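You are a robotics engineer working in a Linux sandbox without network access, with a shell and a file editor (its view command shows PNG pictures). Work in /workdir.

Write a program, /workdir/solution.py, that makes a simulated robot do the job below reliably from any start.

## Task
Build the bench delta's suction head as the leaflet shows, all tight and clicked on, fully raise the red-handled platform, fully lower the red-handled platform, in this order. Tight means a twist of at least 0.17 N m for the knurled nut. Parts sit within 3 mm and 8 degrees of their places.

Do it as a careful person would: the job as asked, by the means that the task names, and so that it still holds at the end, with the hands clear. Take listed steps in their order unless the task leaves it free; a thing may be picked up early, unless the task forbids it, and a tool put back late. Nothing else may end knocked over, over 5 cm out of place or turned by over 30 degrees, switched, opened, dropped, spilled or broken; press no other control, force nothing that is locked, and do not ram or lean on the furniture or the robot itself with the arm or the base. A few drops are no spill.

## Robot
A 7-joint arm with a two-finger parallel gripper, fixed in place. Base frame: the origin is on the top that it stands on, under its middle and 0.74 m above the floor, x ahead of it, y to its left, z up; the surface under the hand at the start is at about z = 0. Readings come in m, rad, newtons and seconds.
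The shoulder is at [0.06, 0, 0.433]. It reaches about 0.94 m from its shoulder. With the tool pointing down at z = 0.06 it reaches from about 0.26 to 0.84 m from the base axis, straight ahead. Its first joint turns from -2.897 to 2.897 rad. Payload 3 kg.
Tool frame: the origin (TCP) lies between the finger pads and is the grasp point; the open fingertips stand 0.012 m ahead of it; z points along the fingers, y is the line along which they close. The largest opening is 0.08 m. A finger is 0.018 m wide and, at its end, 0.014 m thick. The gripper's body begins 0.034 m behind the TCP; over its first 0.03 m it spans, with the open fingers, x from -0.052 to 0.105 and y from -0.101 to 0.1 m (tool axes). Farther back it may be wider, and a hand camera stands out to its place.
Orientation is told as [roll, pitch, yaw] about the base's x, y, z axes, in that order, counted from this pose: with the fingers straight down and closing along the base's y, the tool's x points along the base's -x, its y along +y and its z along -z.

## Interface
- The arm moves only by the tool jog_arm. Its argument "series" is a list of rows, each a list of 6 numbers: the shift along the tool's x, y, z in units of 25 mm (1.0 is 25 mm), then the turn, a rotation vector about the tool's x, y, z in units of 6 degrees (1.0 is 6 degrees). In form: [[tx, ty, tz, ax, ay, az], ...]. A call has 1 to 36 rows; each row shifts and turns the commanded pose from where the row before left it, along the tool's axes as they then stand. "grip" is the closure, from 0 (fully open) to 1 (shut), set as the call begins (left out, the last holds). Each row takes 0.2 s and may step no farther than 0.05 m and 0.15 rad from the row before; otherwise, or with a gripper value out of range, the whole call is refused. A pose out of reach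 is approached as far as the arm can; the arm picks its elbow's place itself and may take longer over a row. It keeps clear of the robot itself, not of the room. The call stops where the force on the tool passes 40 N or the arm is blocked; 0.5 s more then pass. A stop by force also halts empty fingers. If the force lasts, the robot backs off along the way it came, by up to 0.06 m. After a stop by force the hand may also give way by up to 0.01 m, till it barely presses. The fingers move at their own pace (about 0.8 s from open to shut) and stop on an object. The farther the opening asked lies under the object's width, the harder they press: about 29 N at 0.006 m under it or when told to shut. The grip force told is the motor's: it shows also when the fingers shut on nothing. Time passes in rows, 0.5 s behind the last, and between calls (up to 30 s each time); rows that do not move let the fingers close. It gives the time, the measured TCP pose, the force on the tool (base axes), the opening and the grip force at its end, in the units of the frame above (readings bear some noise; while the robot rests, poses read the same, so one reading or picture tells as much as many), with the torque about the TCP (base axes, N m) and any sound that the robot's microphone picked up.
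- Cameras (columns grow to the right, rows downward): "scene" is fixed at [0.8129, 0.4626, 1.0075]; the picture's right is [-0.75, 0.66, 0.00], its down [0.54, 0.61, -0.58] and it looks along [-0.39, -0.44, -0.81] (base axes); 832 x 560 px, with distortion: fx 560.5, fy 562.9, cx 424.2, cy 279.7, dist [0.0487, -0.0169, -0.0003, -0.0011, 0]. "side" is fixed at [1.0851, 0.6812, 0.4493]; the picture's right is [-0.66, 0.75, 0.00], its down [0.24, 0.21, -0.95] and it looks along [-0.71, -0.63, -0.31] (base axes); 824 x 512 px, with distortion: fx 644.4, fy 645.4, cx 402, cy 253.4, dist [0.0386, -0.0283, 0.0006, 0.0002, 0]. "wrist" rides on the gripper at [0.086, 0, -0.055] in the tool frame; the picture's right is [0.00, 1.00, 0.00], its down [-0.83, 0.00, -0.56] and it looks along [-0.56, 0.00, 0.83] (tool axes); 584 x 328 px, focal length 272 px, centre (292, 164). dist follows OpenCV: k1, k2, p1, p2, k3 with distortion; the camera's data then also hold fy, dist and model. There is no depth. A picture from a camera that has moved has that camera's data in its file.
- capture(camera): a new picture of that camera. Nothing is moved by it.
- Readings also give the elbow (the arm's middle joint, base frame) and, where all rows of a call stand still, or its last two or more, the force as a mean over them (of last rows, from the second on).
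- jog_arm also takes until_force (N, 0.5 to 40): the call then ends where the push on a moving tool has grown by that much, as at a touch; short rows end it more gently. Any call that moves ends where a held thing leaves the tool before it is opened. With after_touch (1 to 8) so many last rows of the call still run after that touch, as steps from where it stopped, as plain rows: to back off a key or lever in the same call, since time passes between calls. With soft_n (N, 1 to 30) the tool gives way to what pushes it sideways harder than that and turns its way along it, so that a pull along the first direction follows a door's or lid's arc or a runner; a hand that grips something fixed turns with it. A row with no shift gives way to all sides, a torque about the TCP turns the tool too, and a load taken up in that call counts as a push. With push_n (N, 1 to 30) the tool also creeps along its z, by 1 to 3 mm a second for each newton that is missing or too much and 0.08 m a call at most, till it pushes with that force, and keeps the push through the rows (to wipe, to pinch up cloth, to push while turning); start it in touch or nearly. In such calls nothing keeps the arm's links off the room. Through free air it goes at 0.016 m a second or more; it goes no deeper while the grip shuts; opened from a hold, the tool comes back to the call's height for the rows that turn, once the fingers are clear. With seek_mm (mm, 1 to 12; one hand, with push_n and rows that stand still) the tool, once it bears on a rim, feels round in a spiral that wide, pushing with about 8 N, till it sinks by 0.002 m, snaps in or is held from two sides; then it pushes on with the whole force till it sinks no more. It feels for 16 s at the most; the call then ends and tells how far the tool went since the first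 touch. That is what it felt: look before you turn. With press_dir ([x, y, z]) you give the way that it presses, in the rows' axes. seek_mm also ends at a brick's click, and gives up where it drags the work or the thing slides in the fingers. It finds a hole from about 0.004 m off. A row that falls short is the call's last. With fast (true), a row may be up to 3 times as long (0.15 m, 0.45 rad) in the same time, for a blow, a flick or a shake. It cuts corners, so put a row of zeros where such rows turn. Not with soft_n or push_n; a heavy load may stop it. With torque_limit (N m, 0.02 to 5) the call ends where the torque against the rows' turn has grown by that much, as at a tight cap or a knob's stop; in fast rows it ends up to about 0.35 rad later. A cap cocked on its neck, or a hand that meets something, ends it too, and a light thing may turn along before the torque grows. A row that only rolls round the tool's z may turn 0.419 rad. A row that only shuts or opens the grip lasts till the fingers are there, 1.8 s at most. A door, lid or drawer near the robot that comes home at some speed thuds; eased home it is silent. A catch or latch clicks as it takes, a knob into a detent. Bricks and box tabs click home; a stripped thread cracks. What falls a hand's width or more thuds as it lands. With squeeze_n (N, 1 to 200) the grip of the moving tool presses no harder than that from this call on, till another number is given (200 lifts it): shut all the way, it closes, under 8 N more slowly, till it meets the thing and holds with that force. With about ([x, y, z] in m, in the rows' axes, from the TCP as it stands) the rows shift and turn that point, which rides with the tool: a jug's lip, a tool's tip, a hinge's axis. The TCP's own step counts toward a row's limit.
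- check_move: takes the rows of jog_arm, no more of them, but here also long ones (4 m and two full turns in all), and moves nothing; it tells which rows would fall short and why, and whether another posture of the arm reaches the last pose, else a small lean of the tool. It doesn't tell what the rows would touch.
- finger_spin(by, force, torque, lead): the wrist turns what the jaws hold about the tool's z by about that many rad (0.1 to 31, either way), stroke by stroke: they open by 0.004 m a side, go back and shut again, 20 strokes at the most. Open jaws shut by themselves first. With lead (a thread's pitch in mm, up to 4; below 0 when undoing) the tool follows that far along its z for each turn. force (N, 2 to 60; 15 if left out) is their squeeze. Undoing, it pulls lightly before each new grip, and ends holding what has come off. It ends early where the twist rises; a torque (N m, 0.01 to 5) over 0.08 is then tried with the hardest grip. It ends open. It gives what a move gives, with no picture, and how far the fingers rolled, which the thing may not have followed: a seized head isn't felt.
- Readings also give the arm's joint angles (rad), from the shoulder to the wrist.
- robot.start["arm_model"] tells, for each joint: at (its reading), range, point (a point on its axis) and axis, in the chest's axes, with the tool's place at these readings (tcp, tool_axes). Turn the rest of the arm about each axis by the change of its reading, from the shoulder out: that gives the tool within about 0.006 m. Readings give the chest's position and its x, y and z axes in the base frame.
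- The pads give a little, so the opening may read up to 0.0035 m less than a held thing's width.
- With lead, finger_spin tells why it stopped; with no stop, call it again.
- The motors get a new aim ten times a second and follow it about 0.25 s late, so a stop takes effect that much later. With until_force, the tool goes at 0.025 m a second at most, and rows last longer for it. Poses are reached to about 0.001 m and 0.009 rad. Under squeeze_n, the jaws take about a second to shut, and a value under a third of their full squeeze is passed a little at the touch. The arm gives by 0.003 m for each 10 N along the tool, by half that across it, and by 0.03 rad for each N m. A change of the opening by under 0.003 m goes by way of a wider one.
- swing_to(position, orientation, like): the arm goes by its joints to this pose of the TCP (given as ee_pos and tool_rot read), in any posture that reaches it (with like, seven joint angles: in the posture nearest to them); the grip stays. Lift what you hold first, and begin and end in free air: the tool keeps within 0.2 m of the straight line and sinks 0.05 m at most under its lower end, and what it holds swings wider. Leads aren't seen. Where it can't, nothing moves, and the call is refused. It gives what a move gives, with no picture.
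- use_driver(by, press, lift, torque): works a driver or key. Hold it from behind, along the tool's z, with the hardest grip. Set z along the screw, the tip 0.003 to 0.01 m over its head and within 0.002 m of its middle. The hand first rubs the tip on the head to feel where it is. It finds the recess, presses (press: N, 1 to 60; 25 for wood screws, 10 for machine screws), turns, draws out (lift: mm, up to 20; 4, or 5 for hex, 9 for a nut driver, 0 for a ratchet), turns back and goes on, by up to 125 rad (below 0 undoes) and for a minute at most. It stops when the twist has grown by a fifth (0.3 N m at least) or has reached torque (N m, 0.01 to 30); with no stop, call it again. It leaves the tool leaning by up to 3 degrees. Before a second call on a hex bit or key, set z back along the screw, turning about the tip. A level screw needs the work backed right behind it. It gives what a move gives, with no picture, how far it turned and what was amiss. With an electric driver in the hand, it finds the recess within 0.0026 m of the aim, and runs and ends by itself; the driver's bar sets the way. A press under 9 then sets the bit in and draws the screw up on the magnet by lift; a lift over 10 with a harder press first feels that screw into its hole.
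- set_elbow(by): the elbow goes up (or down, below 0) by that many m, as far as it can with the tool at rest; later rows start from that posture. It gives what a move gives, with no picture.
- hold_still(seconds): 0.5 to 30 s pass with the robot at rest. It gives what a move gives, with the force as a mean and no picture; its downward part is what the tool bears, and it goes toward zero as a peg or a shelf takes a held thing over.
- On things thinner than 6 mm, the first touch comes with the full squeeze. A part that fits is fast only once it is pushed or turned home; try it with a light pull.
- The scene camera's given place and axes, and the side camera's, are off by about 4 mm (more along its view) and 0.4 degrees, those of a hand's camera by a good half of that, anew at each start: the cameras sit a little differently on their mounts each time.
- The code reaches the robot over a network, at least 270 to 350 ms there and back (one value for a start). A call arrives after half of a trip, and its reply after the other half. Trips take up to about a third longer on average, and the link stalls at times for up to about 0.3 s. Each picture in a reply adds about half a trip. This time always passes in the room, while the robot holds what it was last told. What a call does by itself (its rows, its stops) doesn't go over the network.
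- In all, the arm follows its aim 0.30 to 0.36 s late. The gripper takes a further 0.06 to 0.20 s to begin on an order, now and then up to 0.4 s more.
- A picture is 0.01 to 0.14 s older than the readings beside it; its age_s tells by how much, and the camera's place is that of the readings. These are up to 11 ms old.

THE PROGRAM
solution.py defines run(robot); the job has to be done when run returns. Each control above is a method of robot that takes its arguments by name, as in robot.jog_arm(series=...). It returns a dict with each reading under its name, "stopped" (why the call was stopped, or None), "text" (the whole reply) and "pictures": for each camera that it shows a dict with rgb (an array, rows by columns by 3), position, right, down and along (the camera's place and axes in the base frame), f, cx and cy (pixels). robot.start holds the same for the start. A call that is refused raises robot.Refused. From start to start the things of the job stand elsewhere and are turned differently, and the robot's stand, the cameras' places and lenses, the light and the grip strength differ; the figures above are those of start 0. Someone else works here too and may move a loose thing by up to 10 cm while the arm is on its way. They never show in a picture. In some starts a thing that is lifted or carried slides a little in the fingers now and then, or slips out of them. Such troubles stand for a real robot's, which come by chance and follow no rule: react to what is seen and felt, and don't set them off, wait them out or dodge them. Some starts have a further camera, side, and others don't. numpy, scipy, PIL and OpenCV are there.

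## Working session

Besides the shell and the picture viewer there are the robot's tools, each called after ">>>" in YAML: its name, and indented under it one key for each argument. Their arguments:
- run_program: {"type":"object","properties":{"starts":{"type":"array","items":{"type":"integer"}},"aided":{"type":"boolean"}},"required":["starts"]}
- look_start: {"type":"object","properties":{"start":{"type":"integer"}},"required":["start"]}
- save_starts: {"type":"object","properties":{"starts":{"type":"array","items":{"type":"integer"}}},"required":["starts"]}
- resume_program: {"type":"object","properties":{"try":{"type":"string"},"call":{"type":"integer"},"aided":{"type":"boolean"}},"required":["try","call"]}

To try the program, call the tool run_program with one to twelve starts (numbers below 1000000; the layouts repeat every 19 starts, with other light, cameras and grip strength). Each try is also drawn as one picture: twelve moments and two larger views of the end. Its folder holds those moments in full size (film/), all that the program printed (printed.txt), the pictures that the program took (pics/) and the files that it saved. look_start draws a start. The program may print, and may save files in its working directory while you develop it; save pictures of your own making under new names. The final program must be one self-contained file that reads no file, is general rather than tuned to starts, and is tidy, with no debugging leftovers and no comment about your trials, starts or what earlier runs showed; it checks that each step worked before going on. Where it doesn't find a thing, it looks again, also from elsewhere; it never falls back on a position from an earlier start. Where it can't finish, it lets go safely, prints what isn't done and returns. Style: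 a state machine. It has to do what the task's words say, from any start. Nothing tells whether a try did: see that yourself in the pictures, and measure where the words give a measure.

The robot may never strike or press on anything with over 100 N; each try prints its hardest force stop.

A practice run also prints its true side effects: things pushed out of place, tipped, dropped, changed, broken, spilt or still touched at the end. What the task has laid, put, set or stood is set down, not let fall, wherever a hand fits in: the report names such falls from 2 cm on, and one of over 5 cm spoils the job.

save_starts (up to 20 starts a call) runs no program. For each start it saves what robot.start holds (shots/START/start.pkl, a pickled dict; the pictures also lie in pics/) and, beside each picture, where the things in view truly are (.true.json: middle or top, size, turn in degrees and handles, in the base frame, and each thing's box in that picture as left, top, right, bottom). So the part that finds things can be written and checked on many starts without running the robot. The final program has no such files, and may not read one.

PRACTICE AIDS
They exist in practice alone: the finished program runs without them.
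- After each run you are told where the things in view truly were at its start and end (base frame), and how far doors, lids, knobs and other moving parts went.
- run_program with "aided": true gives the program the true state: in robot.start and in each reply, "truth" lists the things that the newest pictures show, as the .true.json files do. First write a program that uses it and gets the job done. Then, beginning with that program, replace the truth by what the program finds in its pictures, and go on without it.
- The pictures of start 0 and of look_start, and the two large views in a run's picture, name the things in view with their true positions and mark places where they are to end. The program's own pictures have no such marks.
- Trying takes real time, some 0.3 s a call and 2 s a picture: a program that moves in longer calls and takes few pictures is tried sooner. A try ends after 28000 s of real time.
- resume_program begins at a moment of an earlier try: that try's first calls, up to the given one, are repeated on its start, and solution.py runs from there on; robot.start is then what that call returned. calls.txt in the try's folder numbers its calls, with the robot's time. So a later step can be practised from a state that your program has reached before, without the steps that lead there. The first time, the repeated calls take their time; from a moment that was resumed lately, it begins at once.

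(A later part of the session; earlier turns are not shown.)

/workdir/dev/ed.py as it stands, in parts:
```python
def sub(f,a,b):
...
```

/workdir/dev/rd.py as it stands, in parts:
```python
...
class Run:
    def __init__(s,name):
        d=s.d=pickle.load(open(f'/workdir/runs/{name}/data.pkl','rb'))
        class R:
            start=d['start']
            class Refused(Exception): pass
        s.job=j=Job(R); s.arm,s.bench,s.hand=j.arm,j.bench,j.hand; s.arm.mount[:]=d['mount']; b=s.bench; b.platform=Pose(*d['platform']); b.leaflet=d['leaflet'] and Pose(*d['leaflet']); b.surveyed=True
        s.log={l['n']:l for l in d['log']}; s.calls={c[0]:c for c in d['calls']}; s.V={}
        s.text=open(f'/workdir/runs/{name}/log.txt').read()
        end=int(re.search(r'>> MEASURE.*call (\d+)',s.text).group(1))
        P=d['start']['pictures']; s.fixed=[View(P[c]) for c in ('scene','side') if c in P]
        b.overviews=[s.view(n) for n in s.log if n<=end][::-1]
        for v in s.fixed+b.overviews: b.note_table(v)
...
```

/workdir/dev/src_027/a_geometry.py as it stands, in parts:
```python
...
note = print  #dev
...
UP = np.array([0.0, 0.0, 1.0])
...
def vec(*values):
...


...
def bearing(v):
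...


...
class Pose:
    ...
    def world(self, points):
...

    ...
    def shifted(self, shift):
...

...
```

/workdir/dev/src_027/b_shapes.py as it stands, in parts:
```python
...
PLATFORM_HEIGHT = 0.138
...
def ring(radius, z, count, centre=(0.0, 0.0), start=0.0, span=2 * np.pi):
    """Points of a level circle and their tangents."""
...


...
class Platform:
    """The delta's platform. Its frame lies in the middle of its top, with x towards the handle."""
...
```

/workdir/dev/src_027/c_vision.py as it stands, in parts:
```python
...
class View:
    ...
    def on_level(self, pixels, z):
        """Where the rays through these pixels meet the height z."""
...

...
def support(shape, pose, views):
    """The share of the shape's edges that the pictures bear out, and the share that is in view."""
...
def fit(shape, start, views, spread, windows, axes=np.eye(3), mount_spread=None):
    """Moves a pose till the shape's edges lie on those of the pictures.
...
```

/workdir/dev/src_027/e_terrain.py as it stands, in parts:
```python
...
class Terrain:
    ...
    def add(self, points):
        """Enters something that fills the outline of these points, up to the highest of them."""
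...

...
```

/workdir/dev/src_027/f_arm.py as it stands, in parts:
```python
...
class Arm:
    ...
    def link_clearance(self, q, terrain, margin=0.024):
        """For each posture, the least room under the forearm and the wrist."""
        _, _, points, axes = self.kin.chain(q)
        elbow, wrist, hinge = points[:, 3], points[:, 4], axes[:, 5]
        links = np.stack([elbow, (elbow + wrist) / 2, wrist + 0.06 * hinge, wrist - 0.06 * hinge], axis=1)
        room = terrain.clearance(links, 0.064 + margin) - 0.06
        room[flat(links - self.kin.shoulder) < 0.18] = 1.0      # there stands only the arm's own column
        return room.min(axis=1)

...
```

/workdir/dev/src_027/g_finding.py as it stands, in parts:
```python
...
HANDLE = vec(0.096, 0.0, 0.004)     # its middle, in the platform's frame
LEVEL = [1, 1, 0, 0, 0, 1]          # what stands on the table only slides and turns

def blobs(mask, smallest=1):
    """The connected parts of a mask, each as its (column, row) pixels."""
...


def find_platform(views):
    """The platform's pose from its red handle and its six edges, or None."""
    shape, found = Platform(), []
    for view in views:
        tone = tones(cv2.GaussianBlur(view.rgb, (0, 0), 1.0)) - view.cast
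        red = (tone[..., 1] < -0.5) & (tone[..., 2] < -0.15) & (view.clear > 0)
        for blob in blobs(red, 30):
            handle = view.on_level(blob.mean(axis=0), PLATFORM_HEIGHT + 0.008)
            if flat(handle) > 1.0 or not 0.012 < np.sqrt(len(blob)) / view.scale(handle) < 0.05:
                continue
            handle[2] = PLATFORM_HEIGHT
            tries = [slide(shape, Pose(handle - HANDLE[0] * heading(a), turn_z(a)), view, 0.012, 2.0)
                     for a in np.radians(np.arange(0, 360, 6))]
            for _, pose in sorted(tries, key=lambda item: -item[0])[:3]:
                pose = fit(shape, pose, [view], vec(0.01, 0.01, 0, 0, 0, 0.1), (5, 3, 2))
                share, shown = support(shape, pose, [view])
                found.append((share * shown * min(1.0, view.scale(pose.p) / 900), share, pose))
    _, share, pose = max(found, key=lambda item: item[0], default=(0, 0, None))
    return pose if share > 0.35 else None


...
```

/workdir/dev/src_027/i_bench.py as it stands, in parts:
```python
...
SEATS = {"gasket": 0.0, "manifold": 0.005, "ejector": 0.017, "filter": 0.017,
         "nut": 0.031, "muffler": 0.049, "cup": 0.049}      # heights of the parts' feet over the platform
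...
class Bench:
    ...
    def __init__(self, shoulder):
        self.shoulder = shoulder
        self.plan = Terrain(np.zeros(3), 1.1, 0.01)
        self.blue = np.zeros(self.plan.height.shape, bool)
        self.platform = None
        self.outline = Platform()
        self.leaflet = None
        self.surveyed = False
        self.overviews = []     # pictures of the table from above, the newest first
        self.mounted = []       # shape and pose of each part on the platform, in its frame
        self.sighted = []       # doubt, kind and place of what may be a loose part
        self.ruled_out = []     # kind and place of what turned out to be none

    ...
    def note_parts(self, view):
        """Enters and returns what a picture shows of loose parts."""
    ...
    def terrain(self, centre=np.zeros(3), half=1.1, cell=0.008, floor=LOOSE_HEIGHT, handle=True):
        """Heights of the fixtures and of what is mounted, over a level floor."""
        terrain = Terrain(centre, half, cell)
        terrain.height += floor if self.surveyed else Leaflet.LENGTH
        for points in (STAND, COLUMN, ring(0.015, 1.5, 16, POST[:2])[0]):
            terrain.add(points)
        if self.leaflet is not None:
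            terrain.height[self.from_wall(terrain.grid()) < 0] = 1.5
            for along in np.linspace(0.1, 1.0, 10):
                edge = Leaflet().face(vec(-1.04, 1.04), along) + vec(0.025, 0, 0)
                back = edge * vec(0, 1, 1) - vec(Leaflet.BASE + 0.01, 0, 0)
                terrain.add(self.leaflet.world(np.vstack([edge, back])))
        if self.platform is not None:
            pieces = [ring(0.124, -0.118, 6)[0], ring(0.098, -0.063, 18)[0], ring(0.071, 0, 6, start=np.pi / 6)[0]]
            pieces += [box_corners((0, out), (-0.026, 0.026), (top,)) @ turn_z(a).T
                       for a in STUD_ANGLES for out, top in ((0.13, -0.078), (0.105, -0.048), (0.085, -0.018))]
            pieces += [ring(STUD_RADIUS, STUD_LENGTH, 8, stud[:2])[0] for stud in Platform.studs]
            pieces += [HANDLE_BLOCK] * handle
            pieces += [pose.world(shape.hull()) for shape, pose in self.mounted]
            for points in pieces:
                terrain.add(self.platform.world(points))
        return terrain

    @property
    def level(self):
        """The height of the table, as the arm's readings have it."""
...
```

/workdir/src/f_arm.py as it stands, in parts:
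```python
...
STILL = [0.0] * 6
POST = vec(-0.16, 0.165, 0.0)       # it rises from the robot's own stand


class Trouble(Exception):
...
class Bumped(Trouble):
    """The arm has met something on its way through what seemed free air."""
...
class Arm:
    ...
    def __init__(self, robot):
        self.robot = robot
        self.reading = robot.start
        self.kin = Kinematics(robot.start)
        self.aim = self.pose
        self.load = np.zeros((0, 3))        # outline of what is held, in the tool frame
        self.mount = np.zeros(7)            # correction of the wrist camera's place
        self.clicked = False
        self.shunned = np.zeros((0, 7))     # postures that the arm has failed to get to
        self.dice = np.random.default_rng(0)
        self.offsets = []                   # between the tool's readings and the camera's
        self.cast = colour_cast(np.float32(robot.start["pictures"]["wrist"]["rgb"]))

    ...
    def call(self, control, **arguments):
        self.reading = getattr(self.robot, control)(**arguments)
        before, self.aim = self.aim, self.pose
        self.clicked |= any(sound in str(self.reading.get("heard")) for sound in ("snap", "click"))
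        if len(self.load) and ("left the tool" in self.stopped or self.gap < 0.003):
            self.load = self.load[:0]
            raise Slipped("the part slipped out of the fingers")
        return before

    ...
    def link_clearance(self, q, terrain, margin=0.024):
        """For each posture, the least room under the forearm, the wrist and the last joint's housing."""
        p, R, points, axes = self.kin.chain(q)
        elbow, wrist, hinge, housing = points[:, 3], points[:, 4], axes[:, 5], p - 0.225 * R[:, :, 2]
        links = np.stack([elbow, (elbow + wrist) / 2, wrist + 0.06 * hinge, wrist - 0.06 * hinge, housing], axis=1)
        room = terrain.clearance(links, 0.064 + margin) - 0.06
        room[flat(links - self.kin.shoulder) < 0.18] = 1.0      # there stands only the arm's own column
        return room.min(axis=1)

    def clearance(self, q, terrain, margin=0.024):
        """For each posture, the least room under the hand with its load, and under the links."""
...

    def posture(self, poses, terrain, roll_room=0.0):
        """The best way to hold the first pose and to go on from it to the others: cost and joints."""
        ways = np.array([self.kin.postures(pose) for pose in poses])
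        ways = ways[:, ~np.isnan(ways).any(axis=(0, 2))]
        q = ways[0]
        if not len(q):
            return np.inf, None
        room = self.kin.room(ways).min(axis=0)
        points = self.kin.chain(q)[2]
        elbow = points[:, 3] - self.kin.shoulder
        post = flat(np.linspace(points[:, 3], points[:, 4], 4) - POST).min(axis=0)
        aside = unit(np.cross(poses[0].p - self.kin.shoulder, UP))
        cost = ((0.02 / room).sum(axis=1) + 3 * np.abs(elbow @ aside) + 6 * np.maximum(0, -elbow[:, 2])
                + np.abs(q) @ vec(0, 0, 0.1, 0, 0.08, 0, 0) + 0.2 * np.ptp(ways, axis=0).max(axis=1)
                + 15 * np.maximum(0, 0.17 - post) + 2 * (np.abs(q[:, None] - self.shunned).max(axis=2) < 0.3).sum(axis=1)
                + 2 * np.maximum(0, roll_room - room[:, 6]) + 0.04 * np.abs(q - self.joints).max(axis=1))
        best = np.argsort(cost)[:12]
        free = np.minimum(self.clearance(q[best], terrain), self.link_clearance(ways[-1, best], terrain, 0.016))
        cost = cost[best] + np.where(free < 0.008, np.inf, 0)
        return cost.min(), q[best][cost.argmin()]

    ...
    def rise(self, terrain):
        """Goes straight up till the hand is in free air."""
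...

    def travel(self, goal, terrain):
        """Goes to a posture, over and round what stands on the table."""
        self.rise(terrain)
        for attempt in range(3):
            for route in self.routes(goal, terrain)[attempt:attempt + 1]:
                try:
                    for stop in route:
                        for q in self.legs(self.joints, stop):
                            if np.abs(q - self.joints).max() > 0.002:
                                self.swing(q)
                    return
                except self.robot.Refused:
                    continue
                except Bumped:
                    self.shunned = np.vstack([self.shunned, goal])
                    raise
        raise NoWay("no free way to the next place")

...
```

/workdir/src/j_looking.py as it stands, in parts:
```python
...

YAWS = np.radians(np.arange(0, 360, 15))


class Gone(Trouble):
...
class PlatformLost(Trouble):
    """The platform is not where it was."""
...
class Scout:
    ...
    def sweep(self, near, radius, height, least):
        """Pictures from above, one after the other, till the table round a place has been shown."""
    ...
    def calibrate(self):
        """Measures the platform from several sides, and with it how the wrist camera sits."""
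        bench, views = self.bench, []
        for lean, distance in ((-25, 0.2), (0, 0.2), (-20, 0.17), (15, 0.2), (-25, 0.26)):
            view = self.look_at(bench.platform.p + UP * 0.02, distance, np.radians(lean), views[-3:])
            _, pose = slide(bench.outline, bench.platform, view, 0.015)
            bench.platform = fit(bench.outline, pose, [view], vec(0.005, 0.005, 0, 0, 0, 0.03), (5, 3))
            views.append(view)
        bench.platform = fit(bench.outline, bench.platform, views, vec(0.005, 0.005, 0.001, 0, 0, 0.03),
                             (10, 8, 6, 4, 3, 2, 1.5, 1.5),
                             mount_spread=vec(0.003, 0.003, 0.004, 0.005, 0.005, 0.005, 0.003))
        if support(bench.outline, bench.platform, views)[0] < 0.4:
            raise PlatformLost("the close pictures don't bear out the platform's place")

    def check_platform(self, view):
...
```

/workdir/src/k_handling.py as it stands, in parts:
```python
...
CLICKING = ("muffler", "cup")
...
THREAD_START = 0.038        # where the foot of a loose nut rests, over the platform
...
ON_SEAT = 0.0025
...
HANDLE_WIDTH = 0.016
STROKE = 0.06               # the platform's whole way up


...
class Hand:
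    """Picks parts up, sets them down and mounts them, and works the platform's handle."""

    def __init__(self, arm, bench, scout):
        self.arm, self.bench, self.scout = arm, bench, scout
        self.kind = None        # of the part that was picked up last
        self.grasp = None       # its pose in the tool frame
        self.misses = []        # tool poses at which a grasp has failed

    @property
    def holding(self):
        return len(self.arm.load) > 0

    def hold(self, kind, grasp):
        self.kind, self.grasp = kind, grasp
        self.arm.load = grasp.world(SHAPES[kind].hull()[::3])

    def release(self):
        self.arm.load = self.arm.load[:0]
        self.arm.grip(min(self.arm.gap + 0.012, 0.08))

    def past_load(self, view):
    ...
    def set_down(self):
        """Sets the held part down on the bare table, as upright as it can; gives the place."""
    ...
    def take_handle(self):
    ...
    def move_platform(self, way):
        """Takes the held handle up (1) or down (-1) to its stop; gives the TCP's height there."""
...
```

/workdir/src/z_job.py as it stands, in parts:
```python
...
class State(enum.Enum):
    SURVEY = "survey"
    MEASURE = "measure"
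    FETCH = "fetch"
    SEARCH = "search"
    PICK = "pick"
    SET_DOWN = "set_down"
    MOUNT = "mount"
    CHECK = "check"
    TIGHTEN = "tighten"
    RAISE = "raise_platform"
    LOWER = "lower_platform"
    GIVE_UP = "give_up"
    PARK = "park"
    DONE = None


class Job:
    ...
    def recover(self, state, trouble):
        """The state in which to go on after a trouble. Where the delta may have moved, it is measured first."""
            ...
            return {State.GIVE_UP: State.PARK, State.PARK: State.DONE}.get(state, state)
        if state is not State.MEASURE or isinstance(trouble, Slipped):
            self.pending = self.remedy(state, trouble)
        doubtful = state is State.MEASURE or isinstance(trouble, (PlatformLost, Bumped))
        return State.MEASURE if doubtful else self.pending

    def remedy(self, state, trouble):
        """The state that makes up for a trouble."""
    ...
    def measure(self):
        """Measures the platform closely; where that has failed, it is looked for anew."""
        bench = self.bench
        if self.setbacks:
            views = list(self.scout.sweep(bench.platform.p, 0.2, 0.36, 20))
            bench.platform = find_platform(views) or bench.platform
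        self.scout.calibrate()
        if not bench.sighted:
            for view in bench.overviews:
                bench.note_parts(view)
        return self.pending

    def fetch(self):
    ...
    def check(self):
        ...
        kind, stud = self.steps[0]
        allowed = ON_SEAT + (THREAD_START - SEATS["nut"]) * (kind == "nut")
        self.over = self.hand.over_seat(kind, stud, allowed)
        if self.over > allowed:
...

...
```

```bash
cd /workdir; cp -r src dev/src_029; grep -n "STROKE\|\.level\b\|PLATFORM_HEIGHT" src/*.py | cut -c1-150; python - <<'E'
import sys; sys.path.insert(0,'dev')
from ed import sub
sub('src/f_arm.py','''        elbow, wrist, hinge, housing = points[:, 3], points[:, 4], axes[:, 5], p - 0.225 * R[:, :, 2]
        links = np.stack([elbow, (elbow + wrist) / 2, wrist + 0.06 * hinge, wrist - 0.06 * hinge, housing], axis=1)
''','''        elbow, wrist, hinge = points[:, 3], points[:, 4], axes[:, 5]
        links = np.stack([elbow, (elbow + wrist) / 2, (elbow + 3 * wrist) / 4 + 0.06 * hinge,
                          wrist + 0.07 * hinge, wrist - 0.025 * hinge, p - 0.225 * R[:, :, 2]], axis=1)
''')
sub('src/f_arm.py','''        free = np.minimum(self.clearance(q[best], terrain), self.link_clearance(ways[-1, best], terrain, 0.016))
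        cost = cost[best] + np.where(free < 0.008, np.inf, 0)
''','''        cost = cost[best] + np.where(self.clearance(q[best], terrain) < 0.008, np.inf, 0)
        for margin, penalty in LINK_MARGINS * (len(poses) > 1):
            cost += np.where(self.link_clearance(ways[-1, best], terrain, margin) < 0.008, penalty, 0)
''')
sub('src/f_arm.py','''POST = vec(-0.16, 0.165, 0.0)       # it rises from the robot's own stand
''','''POST = vec(-0.16, 0.165, 0.0)       # it rises from the robot's own stand
LINK_MARGINS = ((0.024, np.inf), (0.04, 1.5), (0.056, 0.7))     # and their prices: in straight moves the wrist wanders
''')
sub('src/f_arm.py','''        self.clicked = False
''','''        self.clicked = False
        self.brushed = False                # a link has touched something
''')
sub('src/f_arm.py','''        if len(self.load) and ("left''','''        self.brushed |= "leant on" in self.reading["text"]
        if len(self.load) and ("left''')
sub('src/f_arm.py','''        self.rise(terrain)
        for attempt''','''        if self.brushed:
            self.brushed = False
            raise Bumped("the arm has brushed against something")
        self.rise(terrain)
        for attempt''')
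sub('src/g_finding.py','''def find_platform(views):
    """The platform's pose from its red handle and its six edges, or None."""
    shape, found = Platform(), []
''','''def find_platform(views, raised=False):
    """The platform's pose from its red handle and its six edges, or None."""
    shape, found = Platform(), []
    heights = PLATFORM_HEIGHT + np.linspace(0, STROKE, 5 if raised else 1)
''')
sub('src/g_finding.py','''        for blob in blobs(red, 30):
            handle = view.on_level(blob.mean(axis=0), PLATFORM_HEIGHT + 0.008)
''','''        for blob, height in itertools.product(blobs(red, 30), heights):
            handle = view.on_level(blob.mean(axis=0), height + 0.008)
''')
sub('src/g_finding.py','handle[2] = PLATFORM_HEIGHT','handle[2] = height')
sub('src/g_finding.py','vec(0.01, 0.01, 0, 0, 0, 0.1), (5, 3, 2))','vec(0.01, 0.01, 0.01 * raised, 0, 0, 0.1), (5, 3, 2))')
sub('src/g_finding.py','''LEVEL = [''','''STROKE = 0.06                       # the platform's whole way up
LEVEL = [''')
sub('src/k_handling.py','''STROKE = 0.06               # the platform's whole way up
''','')
sub('src/i_bench.py','''    @property
    def level(self):
        """The height of the table, as the arm's readings have it."""
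        return self.platform.p[2] - PLATFORM_HEIGHT
''','''    @property
    def lift(self):
        """How far the platform stands over its lower stop."""
        return self.platform.p[2] - PLATFORM_HEIGHT - self.level
''')
sub('src/i_bench.py','''        self.surveyed = False
''','''        self.surveyed = False
        self.level = None       # the height of the table, as the arm's readings have it
        self.disturbed = False  # the delta may have been shifted or its platform raised
''')
sub('src/i_bench.py','''                terrain.add(self.platform.world(points))
        return terrain
''','''                terrain.add(self.platform.world(points))
        if self.disturbed:
            terrain.add(ring(0.11, PLATFORM_HEIGHT + STROKE + 0.078, 16, self.platform.p[:2])[0])
        return terrain
''')
sub('src/j_looking.py','''        """Measures the platform from several sides, and with it how the wrist camera sits."""
        bench, views = self.bench, []
''','''        """Measures the platform from several sides; the first time also the table's level and how the camera sits."""
        bench, views, first = self.bench, [], self.bench.level is None
        spread = vec(0.005, 0.005, 0.0 if first else 0.005, 0, 0, 0.03)
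''')
sub('src/j_looking.py','''[view], vec(0.005, 0.005, 0, 0, 0, 0.03), (5, 3))
            views.append(view)
        bench.platform = fit(bench.outline, bench.platform, views, vec(0.005, 0.005, 0.001, 0, 0, 0.03),
                             (10, 8, 6, 4, 3, 2, 1.5, 1.5),
                             mount_spread=vec(0.003, 0.003, 0.004, 0.005, 0.005, 0.005, 0.003))
        if support(bench.outline, bench.platform, views)[0] < 0.4:
            raise PlatformLost("the close pictures don't bear out the platform's place")
''','''[view], spread, (5, 3))
            views.append(view)
        bench.platform = fit(bench.outline, bench.platform, views, spread + vec(0, 0, 0.001, 0, 0, 0),
                             (10, 8, 6, 4, 3, 2, 1.5, 1.5), mount_spread=MOUNT_SPREAD if first else None)
        note("calibrated", round(support(bench.outline, bench.platform, views)[0], 2), np.round(bench.platform.p, 4), round(np.degrees(bearing(bench.platform.R[:, 0])), 1))  #dev
        if support(bench.outline, bench.platform, views)[0] < 0.4:
            raise PlatformLost("the close pictures don't bear out the platform's place")
        if first:
            bench.level = bench.platform.p[2] - PLATFORM_HEIGHT
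''')
sub('src/j_looking.py','''YAWS = np.radians(np.arange(0, 360, 15))
''','''YAWS = np.radians(np.arange(0, 360, 15))
MOUNT_SPREAD = vec(0.003, 0.003, 0.004, 0.005, 0.005, 0.005, 0.003)     # how far off the wrist camera may sit
''')
sub('src/z_job.py','''        """Measures the platform closely; where that has failed, it is looked for anew."""
        bench = self.bench
        if self.setbacks:
            views = list(self.scout.sweep(bench.platform.p, 0.2, 0.36, 20))
            bench.platform = find_platform(views) or bench.platform
        self.scout.calibrate()
        if not bench.sighted:
            for view in bench.overviews:
                bench.note_parts(view)
        return self.pending
''','''        """Measures the platform closely; after a setback it is first looked for anew, from a safe height."""
        bench = self.bench
        if self.setbacks:
            bench.disturbed = bench.level is not None
            views = list(self.scout.sweep(bench.platform.p, 0.2, 0.4, 20))
            found = find_platform(views, bench.disturbed)
            if found is not None:
                bench.platform, bench.disturbed = found, False
        self.scout.calibrate()
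        bench.disturbed = False
        if not bench.sighted:
            for view in bench.overviews:
                bench.note_parts(view)
        return State.SETTLE

    def settle(self):
        """Puts the platform back on its lower stop if it has been knocked upward."""
        bench, hand = self.bench, self.hand
        if bench.lift > 0.002:
            if hand.holding:
                self.pending = self.set_down()
            hand.take_handle()
            hand.move_platform(-1)
            hand.release()
        bench.platform = bench.platform.shifted(-UP * bench.lift)
        return self.pending
''')
sub('src/z_job.py','''    FETCH = "fetch"
''','''    SETTLE = "settle"
    FETCH = "fetch"
''')
sub('src/z_job.py','''        if state is not State.MEASURE or isinstance(trouble, Slipped):
            self.pending = self.remedy(state, trouble)
        doubtful = state is State.MEASURE or isinstance(trouble, (PlatformLost, Bumped))
        return State.MEASURE if doubtful else self.pending
''','''        measuring = state in (State.MEASURE, State.SETTLE)
        if not measuring or isinstance(trouble, Slipped):
            self.pending = self.remedy(state, trouble)
        return State.MEASURE if measuring or isinstance(trouble, (PlatformLost, Bumped)) else self.pending
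''')
sub('src/z_job.py','''        allowed = ON_SEAT + (THREAD_START - SEATS["nut"]) * (kind == "nut")
''','''        allowed = ON_SEAT + (THREAD_START - SEATS["nut"]) * (kind == "nut") + 0.0015 * (kind in CLICKING)
''')
sub('dev/rd.py','b.surveyed=True','b.surveyed=True; b.level=min(b.platform.p[2]-PLATFORM_HEIGHT,0.001)')
E
cat dev/devrun.py dev/tap.py; cat dev/t62.py
```

```text
src/b_shapes.py:9:PLATFORM_HEIGHT = 0.138
src/g_finding.py:22:            handle = view.on_level(blob.mean(axis=0), PLATFORM_HEIGHT + 0.008)
src/g_finding.py:25:            handle[2] = PLATFORM_HEIGHT
src/i_bench.py:123:        return self.platform.p[2] - PLATFORM_HEIGHT
src/i_bench.py:136:        terrain.height = np.maximum(terrain.height, height) + np.float32(self.level)
src/k_handling.py:17:STROKE = 0.06               # the platform's whole way up
src/k_handling.py:155:            trusted = bench.terrain(place, 0.2, 0.002, floor=bench.level)
src/k_handling.py:236:                tool.p[2] = self.bench.level + max(tip_depth(R), -(hull @ R[2]).min())
src/k_handling.py:410:                    cost, q = arm.approach(tool, terrain, STROKE + 0.01)
src/k_handling.py:428:            if arm.feel(arm.aim.shifted(UP * way * (STROKE + 0.01)), force, 0.003) < 0.004:
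src/z_job.py:187:        if rise < STROKE - 0.003:
import sys,traceback; sys.path.insert(0,'/workdir/dev')
from tap import *
import io,contextlib
import z_job
from z_job import *
def devrun(robot,setup=None,keep=True):
    tap=Tap(robot); t0=time.time(); out=open('log.txt','w',buffering=1)
    job=Job(tap)
    with contextlib.redirect_stdout(out):
        try:
            if setup: setup(job,tap)
            job.run()
        except Exception: traceback.print_exc(file=out)
    out.close()
    b=job.bench
    if keep:
        for l in tap.log: l['pic']['rgb']=cv2.imencode('.png',np.ascontiguousarray(l['pic']['rgb']))[1]
        pickle.dump(dict(start=dict(robot.start),log=tap.log,calls=tap.calls,mount=job.arm.mount,platform=b.platform and (b.platform.p,b.platform.R),leaflet=b.leaflet and (b.leaflet.p,b.leaflet.R)),open('data.pkl','wb'))
    L=open('log.txt').read().splitlines()
    print('rt %.0f'%(time.time()-t0),L[-1][:150] if L else '')
import sys,pickle,time; sys.path.insert(0,'/workdir/src')
import numpy as np
np.set_printoptions(precision=4,suppress=True,linewidth=200,legacy='1.25')
class Tap:
    """wraps robot, logs"""
    def __init__(s,robot,verbose=False): s.r=robot; s.start=robot.start; s.Refused=robot.Refused; s.log=[]; s.last=robot.start; s.truth=robot.start.get('truth'); s.n=0; s.verbose=verbose; s.calls=[]; s.t0=time.time(); s.limit=5400
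    def __getattr__(s,name):
        def f(**k):
            if time.time()-s.t0>s.limit or s.n>2500: raise RuntimeError('dev watchdog')
            try: x=getattr(s.r,name)(**k)
            except s.r.Refused as e: print('   REFUSED',name,str(e)[:100]); raise
            finally: s.n+=1
            if 'ee_pos' in x: s.last=x
            r={a:b for a,b in s.last.items() if a not in('truth','pictures','arm_model')}
            s.calls.append((s.n,name,k,r))
            st=x.get('stopped') or ''
            if s.verbose and name!='capture' or x.get('heard') or st and 'as much as was asked' not in st: print('   #%d'%s.n,name,{a:b for a,b in k.items() if a not in('series','like','position','orientation','press_dir')},st[:90],x.get('heard') or '',x['ee_pos'],x['wrist_force'],x['finger_gap'])
            if x.get('truth'): s.truth=x['truth']
            if name=='capture': s.log.append(dict(n=s.n,pic=x['pictures'][k['camera']],cam=k['camera'],truth=x.get('truth'),reading=r))
            return x
        return f
from rd import *
import glob
rng=np.random.default_rng(int(sys.argv[1])); N=bad=0
for d in sorted(glob.glob('/workdir/runs/02[56]_start*/data.pkl'))[int(sys.argv[1])::2]:
    name=d.split('/')[3]; r=Run(name); b=r.bench
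    P=[(m.group(1),np.array(eval(m.group(2))),int(m.group(3))) for m in re.finditer(r'examine (\w+) \d .*array\(\[(.*?)\].*\n>> PICK.* call (\d+)',r.text)]
    for kind,p0,c in P*2:
        mounted_upto(r,c); r.at(max(n for n in r.calls if n<=c)); S=SHAPES[kind]; F=b.terrain(floor=0.0)
        p=p0+heading(rng.uniform(0,7))*rng.uniform(.04,.1); p[2]=S.height/2+b.level
        if F.clearance(p*vec(1,1,0),float(S.radius))<-.001 or not b.plan.at(b.on_table,p): continue
        part=Part(kind,Pose(p,turn_z(rng.uniform(0,7))),[]); N+=1
        O=r.hand.grasp_options(part,b.terrain(p,.2,.002,floor=b.level)); O=sorted([o for o in O if np.isfinite(o[0])],key=lambda o:o[0]); T=b.terrain()
        if not any(r.arm.routes(o[1],T) for o in O[:4]):
            bad+=1; print(name,kind,p,'options',len(O),'shoulder',round(flat(p-b.shoulder),3),'delta',round(flat(p-b.platform.p),3),'leaflet',b.leaflet.local(p)[:2],'wall',round(float(b.from_wall(p)),2),flush=True)
print(N,bad)
```

```bash
cd /workdir; ls; wc -l src/*.py; diff -r src dev/src_029 | head -400
```

```text
dev
pics
runs
shots
solution.py
src
start0
v
    98 src/a_geometry.py
   177 src/b_shapes.py
   258 src/c_vision.py
    93 src/d_kinematics.py
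    75 src/e_terrain.py
   272 src/f_arm.py
    64 src/g_finding.py
   196 src/h_parts.py
   166 src/i_bench.py
   151 src/j_looking.py
   429 src/k_handling.py
   236 src/z_job.py
  2215 total
diff -r src/f_arm.py dev/src_029/f_arm.py
8d7
< LINK_MARGINS = ((0.024, np.inf), (0.04, 1.5), (0.056, 0.7))     # and their prices: in straight moves the wrist wanders
38d36
<         self.brushed = False                # a link has touched something
69d66
<         self.brushed |= "leant on" in self.reading["text"]
145,147c142,143
<         elbow, wrist, hinge = points[:, 3], points[:, 4], axes[:, 5]
<         links = np.stack([elbow, (elbow + wrist) / 2, (elbow + 3 * wrist) / 4 + 0.06 * hinge,
<                           wrist + 0.07 * hinge, wrist - 0.025 * hinge, p - 0.225 * R[:, :, 2]], axis=1)
---
>         elbow, wrist, hinge, housing = points[:, 3], points[:, 4], axes[:, 5], p - 0.225 * R[:, :, 2]
>         links = np.stack([elbow, (elbow + wrist) / 2, wrist + 0.06 * hinge, wrist - 0.06 * hinge, housing], axis=1)
175,177c171,172
<         cost = cost[best] + np.where(self.clearance(q[best], terrain) < 0.008, np.inf, 0)
<         for margin, penalty in LINK_MARGINS * (len(poses) > 1):
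<             cost += np.where(self.link_clearance(ways[-1, best], terrain, margin) < 0.008, penalty, 0)
---
>         free = np.minimum(self.clearance(q[best], terrain), self.link_clearance(ways[-1, best], terrain, 0.016))
>         cost = cost[best] + np.where(free < 0.008, np.inf, 0)
244,246d238
<         if self.brushed:
<             self.brushed = False
<             raise Bumped("the arm has brushed against something")
diff -r src/g_finding.py dev/src_029/g_finding.py
6d5
< STROKE = 0.06                       # the platform's whole way up
16c15
< def find_platform(views, raised=False):
---
> def find_platform(views):
19d17
<     heights = PLATFORM_HEIGHT + np.linspace(0, STROKE, 5 if raised else 1)
23,24c21,22
<         for blob, height in itertools.product(blobs(red, 30), heights):
<             handle = view.on_level(blob.mean(axis=0), height + 0.008)
---
>         for blob in blobs(red, 30):
>             handle = view.on_level(blob.mean(axis=0), PLATFORM_HEIGHT + 0.008)
27c25
<             handle[2] = height
---
>             handle[2] = PLATFORM_HEIGHT
31c29
<                 pose = fit(shape, pose, [view], vec(0.01, 0.01, 0.01 * raised, 0, 0, 0.1), (5, 3, 2))
---
>                 pose = fit(shape, pose, [view], vec(0.01, 0.01, 0, 0, 0, 0.1), (5, 3, 2))
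diff -r src/i_bench.py dev/src_029/i_bench.py
29,30d28
<         self.level = None       # the height of the table, as the arm's readings have it
<         self.disturbed = False  # the delta may have been shifted or its platform raised
120,121d117
<         if self.disturbed:
<             terrain.add(ring(0.11, PLATFORM_HEIGHT + STROKE + 0.078, 16, self.platform.p[:2])[0])
125,127c121,123
<     def lift(self):
<         """How far the platform stands over its lower stop."""
<         return self.platform.p[2] - PLATFORM_HEIGHT - self.level
---
>     def level(self):
>         """The height of the table, as the arm's readings have it."""
>         return self.platform.p[2] - PLATFORM_HEIGHT
diff -r src/j_looking.py dev/src_029/j_looking.py
6d5
< MOUNT_SPREAD = vec(0.003, 0.003, 0.004, 0.005, 0.005, 0.005, 0.003)     # how far off the wrist camera may sit
77,79c76,77
<         """Measures the platform from several sides; the first time also the table's level and how the camera sits."""
<         bench, views, first = self.bench, [], self.bench.level is None
<         spread = vec(0.005, 0.005, 0.0 if first else 0.005, 0, 0, 0.03)
---
>         """Measures the platform from several sides, and with it how the wrist camera sits."""
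>         bench, views = self.bench, []
83c81
<             bench.platform = fit(bench.outline, pose, [view], spread, (5, 3))
---
>             bench.platform = fit(bench.outline, pose, [view], vec(0.005, 0.005, 0, 0, 0, 0.03), (5, 3))
85,87c83,85
<         bench.platform = fit(bench.outline, bench.platform, views, spread + vec(0, 0, 0.001, 0, 0, 0),
<                              (10, 8, 6, 4, 3, 2, 1.5, 1.5), mount_spread=MOUNT_SPREAD if first else None)
<         note("calibrated", round(support(bench.outline, bench.platform, views)[0], 2), np.round(bench.platform.p, 4), round(np.degrees(bearing(bench.platform.R[:, 0])), 1))  #dev
---
>         bench.platform = fit(bench.outline, bench.platform, views, vec(0.005, 0.005, 0.001, 0, 0, 0.03),
>                              (10, 8, 6, 4, 3, 2, 1.5, 1.5),
>                              mount_spread=vec(0.003, 0.003, 0.004, 0.005, 0.005, 0.005, 0.003))
90,91d87
<         if first:
<             bench.level = bench.platform.p[2] - PLATFORM_HEIGHT
diff -r src/k_handling.py dev/src_029/k_handling.py
16a17
> STROKE = 0.06               # the platform's whole way up
diff -r src/z_job.py dev/src_029/z_job.py
16d15
<     SETTLE = "settle"
68,69c67
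<         measuring = state in (State.MEASURE, State.SETTLE)
<         if not measuring or isinstance(trouble, Slipped):
---
>         if state is not State.MEASURE or isinstance(trouble, Slipped):
71c69,70
<         return State.MEASURE if measuring or isinstance(trouble, (PlatformLost, Bumped)) else self.pending
---
>         doubtful = state is State.MEASURE or isinstance(trouble, (PlatformLost, Bumped))
>         return State.MEASURE if doubtful else self.pending
113c112
<         """Measures the platform closely; after a setback it is first looked for anew, from a safe height."""
---
>         """Measures the platform closely; where that has failed, it is looked for anew."""
116,120c115,116
<             bench.disturbed = bench.level is not None
<             views = list(self.scout.sweep(bench.platform.p, 0.2, 0.4, 20))
<             found = find_platform(views, bench.disturbed)
<             if found is not None:
<                 bench.platform, bench.disturbed = found, False
---
>             views = list(self.scout.sweep(bench.platform.p, 0.2, 0.36, 20))
>             bench.platform = find_platform(views) or bench.platform
122d117
<         bench.disturbed = False
126,137d120
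<         return State.SETTLE
< 
<     def settle(self):
<         """Puts the platform back on its lower stop if it has been knocked upward."""
<         bench, hand = self.bench, self.hand
<         if bench.lift > 0.002:
<             if hand.holding:
<                 self.pending = self.set_down()
<             hand.take_handle()
<             hand.move_platform(-1)
<             hand.release()
<         bench.platform = bench.platform.shifted(-UP * bench.lift)
188c171
<         allowed = ON_SEAT + (THREAD_START - SEATS["nut"]) * (kind == "nut") + 0.0015 * (kind in CLICKING)
---
>         allowed = ON_SEAT + (THREAD_START - SEATS["nut"]) * (kind == "nut")
```

```bash
cd /workdir; cat src/z_job.py; cat src/header.txt; cat dev/build.py
```

```text
from k_handling import *  #dev

# ----------------------------------------------------------------------- job

CENTRE = 3
STEPS = ([("gasket", CENTRE), ("manifold", CENTRE), ("ejector", CENTRE)] + [("filter", stud) for stud in range(3)]
         + [("nut", stud) for stud in (CENTRE, 0, 1, 2)] + [("muffler", CENTRE)] + [("cup", stud) for stud in range(3)])
SEARCHES = ((0.22, 0.3), (2.0, 0.36), (2.0, 0.28))      # radius and camera height
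PATIENCE = 16                                           # setbacks allowed within one step
TIME_LIMIT = 5000


class State(enum.Enum):
    SURVEY = "survey"
    MEASURE = "measure"
    SETTLE = "settle"
    FETCH = "fetch"
    SEARCH = "search"
    PICK = "pick"
    SET_DOWN = "set_down"
    MOUNT = "mount"
    CHECK = "check"
    TIGHTEN = "tighten"
    RAISE = "raise_platform"
    LOWER = "lower_platform"
    GIVE_UP = "give_up"
    PARK = "park"
    DONE = None


class Job:
    """The state machine. Each state is a method that returns the next state."""

    def __init__(self, robot):
        self.robot = robot
        self.arm = Arm(robot)
        self.bench = Bench(self.arm.kin.shoulder)
        self.scout = Scout(self.arm, self.bench)
        self.hand = Hand(self.arm, self.bench, self.scout)
        self.steps = list(STEPS)
        self.strokes = ["raise the platform", "lower the platform"]
        self.part = None            # the part to be picked up next
        self.site = None            # where a part was last seen or lost
        self.awkward = []           # places at which picking a part up has failed
        self.over = None            # how far the last part stands over its seat
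        self.low = None             # the TCP's height with the handle down
        self.pending = State.FETCH  # the state to go on in once the platform is measured
        self.setbacks = self.searches = self.misfits = 0

    def run(self):
        state = State.SURVEY
        while state is not State.DONE:
            note(">>", state.name, self.steps[:1], "t", self.arm.reading["time_s"], "call", getattr(self.robot, "n", ""))  #dev
            try:
                state = getattr(self, state.value)()
            except (Trouble, self.robot.Refused) as trouble:
                print(f"{state.name}: {trouble}")
                state = self.recover(state, trouble)
            spent = self.setbacks > PATIENCE or self.arm.reading["time_s"] > TIME_LIMIT and self.steps
            if spent and state not in (State.PARK, State.DONE):
                state = State.GIVE_UP

    def recover(self, state, trouble):
        """The state in which to go on after a trouble. Where the delta may have moved, it is measured first."""
        self.setbacks += 1
        if state in (State.SURVEY, State.GIVE_UP, State.PARK):
            return {State.GIVE_UP: State.PARK, State.PARK: State.DONE}.get(state, state)
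        measuring = state in (State.MEASURE, State.SETTLE)
        if not measuring or isinstance(trouble, Slipped):
            self.pending = self.remedy(state, trouble)
        return State.MEASURE if measuring or isinstance(trouble, (PlatformLost, Bumped)) else self.pending

    def remedy(self, state, trouble):
        """The state that makes up for a trouble."""
        if isinstance(trouble, Slipped) or isinstance(trouble, Gone) and state in (State.CHECK, State.TIGHTEN):
            self.site, self.searches = self.arm.pose.p, 0
            at_stud = flat(self.site - self.bench.stud_top(self.steps[0][1])) < 0.04
            return State.CHECK if at_stud and state is State.MOUNT else State.SEARCH
        if state is State.TIGHTEN:
            return State.CHECK
        if state is State.PICK:
            self.awkward.append(self.part.pose.p)
            return State.FETCH
        if state is State.MOUNT:
            self.misfits += 1
            return State.SET_DOWN if isinstance(trouble, NoWay) or self.misfits % 3 == 0 else State.MOUNT
        return state

    def step_done(self):
        self.bench.enter(*self.steps.pop(0))
        self.setbacks = self.searches = self.misfits = 0
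        return State.FETCH if self.steps else State.RAISE

    def survey(self):
        """Finds the table, the delta and the leaflet."""
        bench, pictures = self.bench, self.robot.start["pictures"]
        views = [View(pictures[camera]) for camera in ("scene", "side") if camera in pictures]
        views.append(self.arm.view(pictures["wrist"]) if self.setbacks == 0 else self.arm.look())
        for view in views:
            bench.note_table(view)
        bench.platform = find_platform(views + bench.overviews)
        bench.leaflet = find_leaflet(views, bench.plan, bench.on_table)
        near, radius = (self.arm.pose.p, 2.0) if bench.platform is None else (bench.platform.p, 0.58)
        close = list(self.scout.sweep(near, radius, 0.4 + 0.03 * self.setbacks, 120))
        bench.platform = find_platform(close) or bench.platform
        bench.leaflet = find_leaflet(views + close, bench.plan, bench.on_table)
        if bench.platform is None or bench.leaflet is None and self.setbacks < 2:
            raise Trouble("the delta or the leaflet was not found")
        bench.surveyed = True
        return State.MEASURE

    def measure(self):
        """Measures the platform closely; after a setback it is first looked for anew, from a safe height."""
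        bench = self.bench
        if self.setbacks:
            bench.disturbed = bench.level is not None
            views = list(self.scout.sweep(bench.platform.p, 0.2, 0.4, 20))
            found = find_platform(views, bench.disturbed)
            if found is not None:
                bench.platform, bench.disturbed = found, False
        self.scout.calibrate()
        bench.disturbed = False
        if not bench.sighted:
            for view in bench.overviews:
                bench.note_parts(view)
        return State.SETTLE

    def settle(self):
        """Puts the platform back on its lower stop if it has been knocked upward."""
        bench, hand = self.bench, self.hand
        if bench.lift > 0.002:
            if hand.holding:
                self.pending = self.set_down()
            hand.take_handle()
            hand.move_platform(-1)
            hand.release()
        bench.platform = bench.platform.shifted(-UP * bench.lift)
        return self.pending

    def fetch(self):
        """Looks closely at the likeliest sighting of the part that is needed."""
        kind = self.steps[0][0]
        doubts = [(doubt + 0.6 * sum(flat(place - there) < 0.015 for there in self.awkward), place)
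                  for doubt, other, place in self.bench.sighted if other == kind]
        doubt, place = min(doubts, key=lambda item: item[0], default=(np.inf, None))
        if doubt > 1.7 + self.searches:
            return State.SEARCH
        if doubt < 0.6:
            self.site = place
        try:
            self.part = self.scout.examine(kind, place)
        except NoWay:
            self.part = None
        if self.part is None:
            self.bench.rule_out(kind, place)
            return State.FETCH
        return State.PICK

    def search(self):
        """Looks over the table again: first where a part was last, then everywhere."""
        if self.searches >= len(SEARCHES):
            return State.GIVE_UP
        bench = self.bench
        radius, height = SEARCHES[self.searches]
        self.searches += 1
        bench.ruled_out = bench.ruled_out * (radius < 1)
        for view in self.scout.sweep(bench.platform.p if self.site is None else self.site, radius, height, 30):
            bench.note_parts(view)
        return State.FETCH

    def pick(self):
        self.hand.pick(self.part)
        return State.MOUNT if self.part.upright else State.SET_DOWN

    def set_down(self):
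        """Puts the part down to take it anew."""
        self.setbacks += 1
        self.bench.sighted.insert(0, (0.0, self.hand.kind, self.hand.set_down()))
        return State.FETCH

    def mount(self):
        self.hand.mount(self.steps[0][1])
        return State.CHECK

    def check(self):
        """Makes sure that the part is on its seat, or a nut on its thread."""
        kind, stud = self.steps[0]
        allowed = ON_SEAT + (THREAD_START - SEATS["nut"]) * (kind == "nut") + 0.0015 * (kind in CLICKING)
        self.over = self.hand.over_seat(kind, stud, allowed)
        if self.over > allowed:
            raise Trouble(f"the {kind} hangs too high on its stud")
        return State.TIGHTEN if kind == "nut" else self.step_done()

    def tighten(self):
        self.hand.tighten(self.steps[0][1], self.over)
        return self.step_done()

    def raise_platform(self):
        if self.low is None:
            self.hand.take_handle()
            self.low = self.arm.pose.p[2]
        rise = self.hand.move_platform(1) - self.low
        note("rise", rise)  #dev
        if rise < STROKE - 0.003:
            raise Trouble("the platform stopped short of the top")
        self.strokes.pop(0)
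        return State.LOWER

    def lower_platform(self):
        left = self.hand.move_platform(-1) - self.low
        note("left", left)  #dev
        if left > 0.002:
            raise Trouble("the platform stopped short of the bottom")
        self.arm.shift(-UP * 0.001)
        self.strokes.pop(0)
        return State.PARK

    def give_up(self):
        self.setbacks = 0
        if self.hand.holding:
            self.hand.set_down()
        return State.PARK

    def park(self):
        """Lets go, takes the hand clear and tells how far the job has got."""
        todo = [f"mount a {kind}" for kind, _ in self.steps] + self.strokes
        print("Not done: " + ", ".join(todo) if todo else "The job is done.")
        if self.hand.holding:
            self.arm.feel(self.arm.aim.shifted(-UP * self.arm.pose.p[2]), 3, 0.02)
        self.hand.release()
        self.arm.feel(self.arm.aim.shifted(UP * max(0.02, 0.32 - self.arm.pose.p[2])), 10, 0.01)
        return State.DONE


def run(robot):
    Job(robot).run()
"""Builds the bench delta's suction head, then raises and lowers its platform.

Everything is found by fitting the kit's shapes to the edges in the wrist camera's pictures.
Each part is examined, picked up, put on its stud by feel and checked; one that is not
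upright is first stood up on the bare table. The state machine is the class Job at the end.
"""

import glob,sys,re
dev=len(sys.argv)>1
out=[]
for f in sorted(glob.glob('/workdir/src/[a-z]_*.py')):
    L=[l for l in open(f).read().splitlines() if not (l.endswith('#dev') and (not dev or re.match(r'from \w+ import \*',l)))]
    out.append('\n'.join(L).strip('\n'))
head=open('/workdir/src/header.txt').read()
s=head+'\n\n\n'.join(out)+'\n'
if dev:
    t=open('/workdir/dev/tap.py').read().replace("; sys.path.insert(0,'/workdir/src')","")
    d=open('/workdir/dev/devrun.py').read(); d=d[d.index('def devrun'):]
    s+='\nimport io,contextlib,traceback\n'+t+d+'\n'+(open(sys.argv[1]).read() if sys.argv[1].endswith('.py') else 'def run(robot): devrun(robot)\n')
open('/workdir/solution.py','w').write(s); compile(s,'s','exec'); print(len(s.splitlines()),'lines')
```

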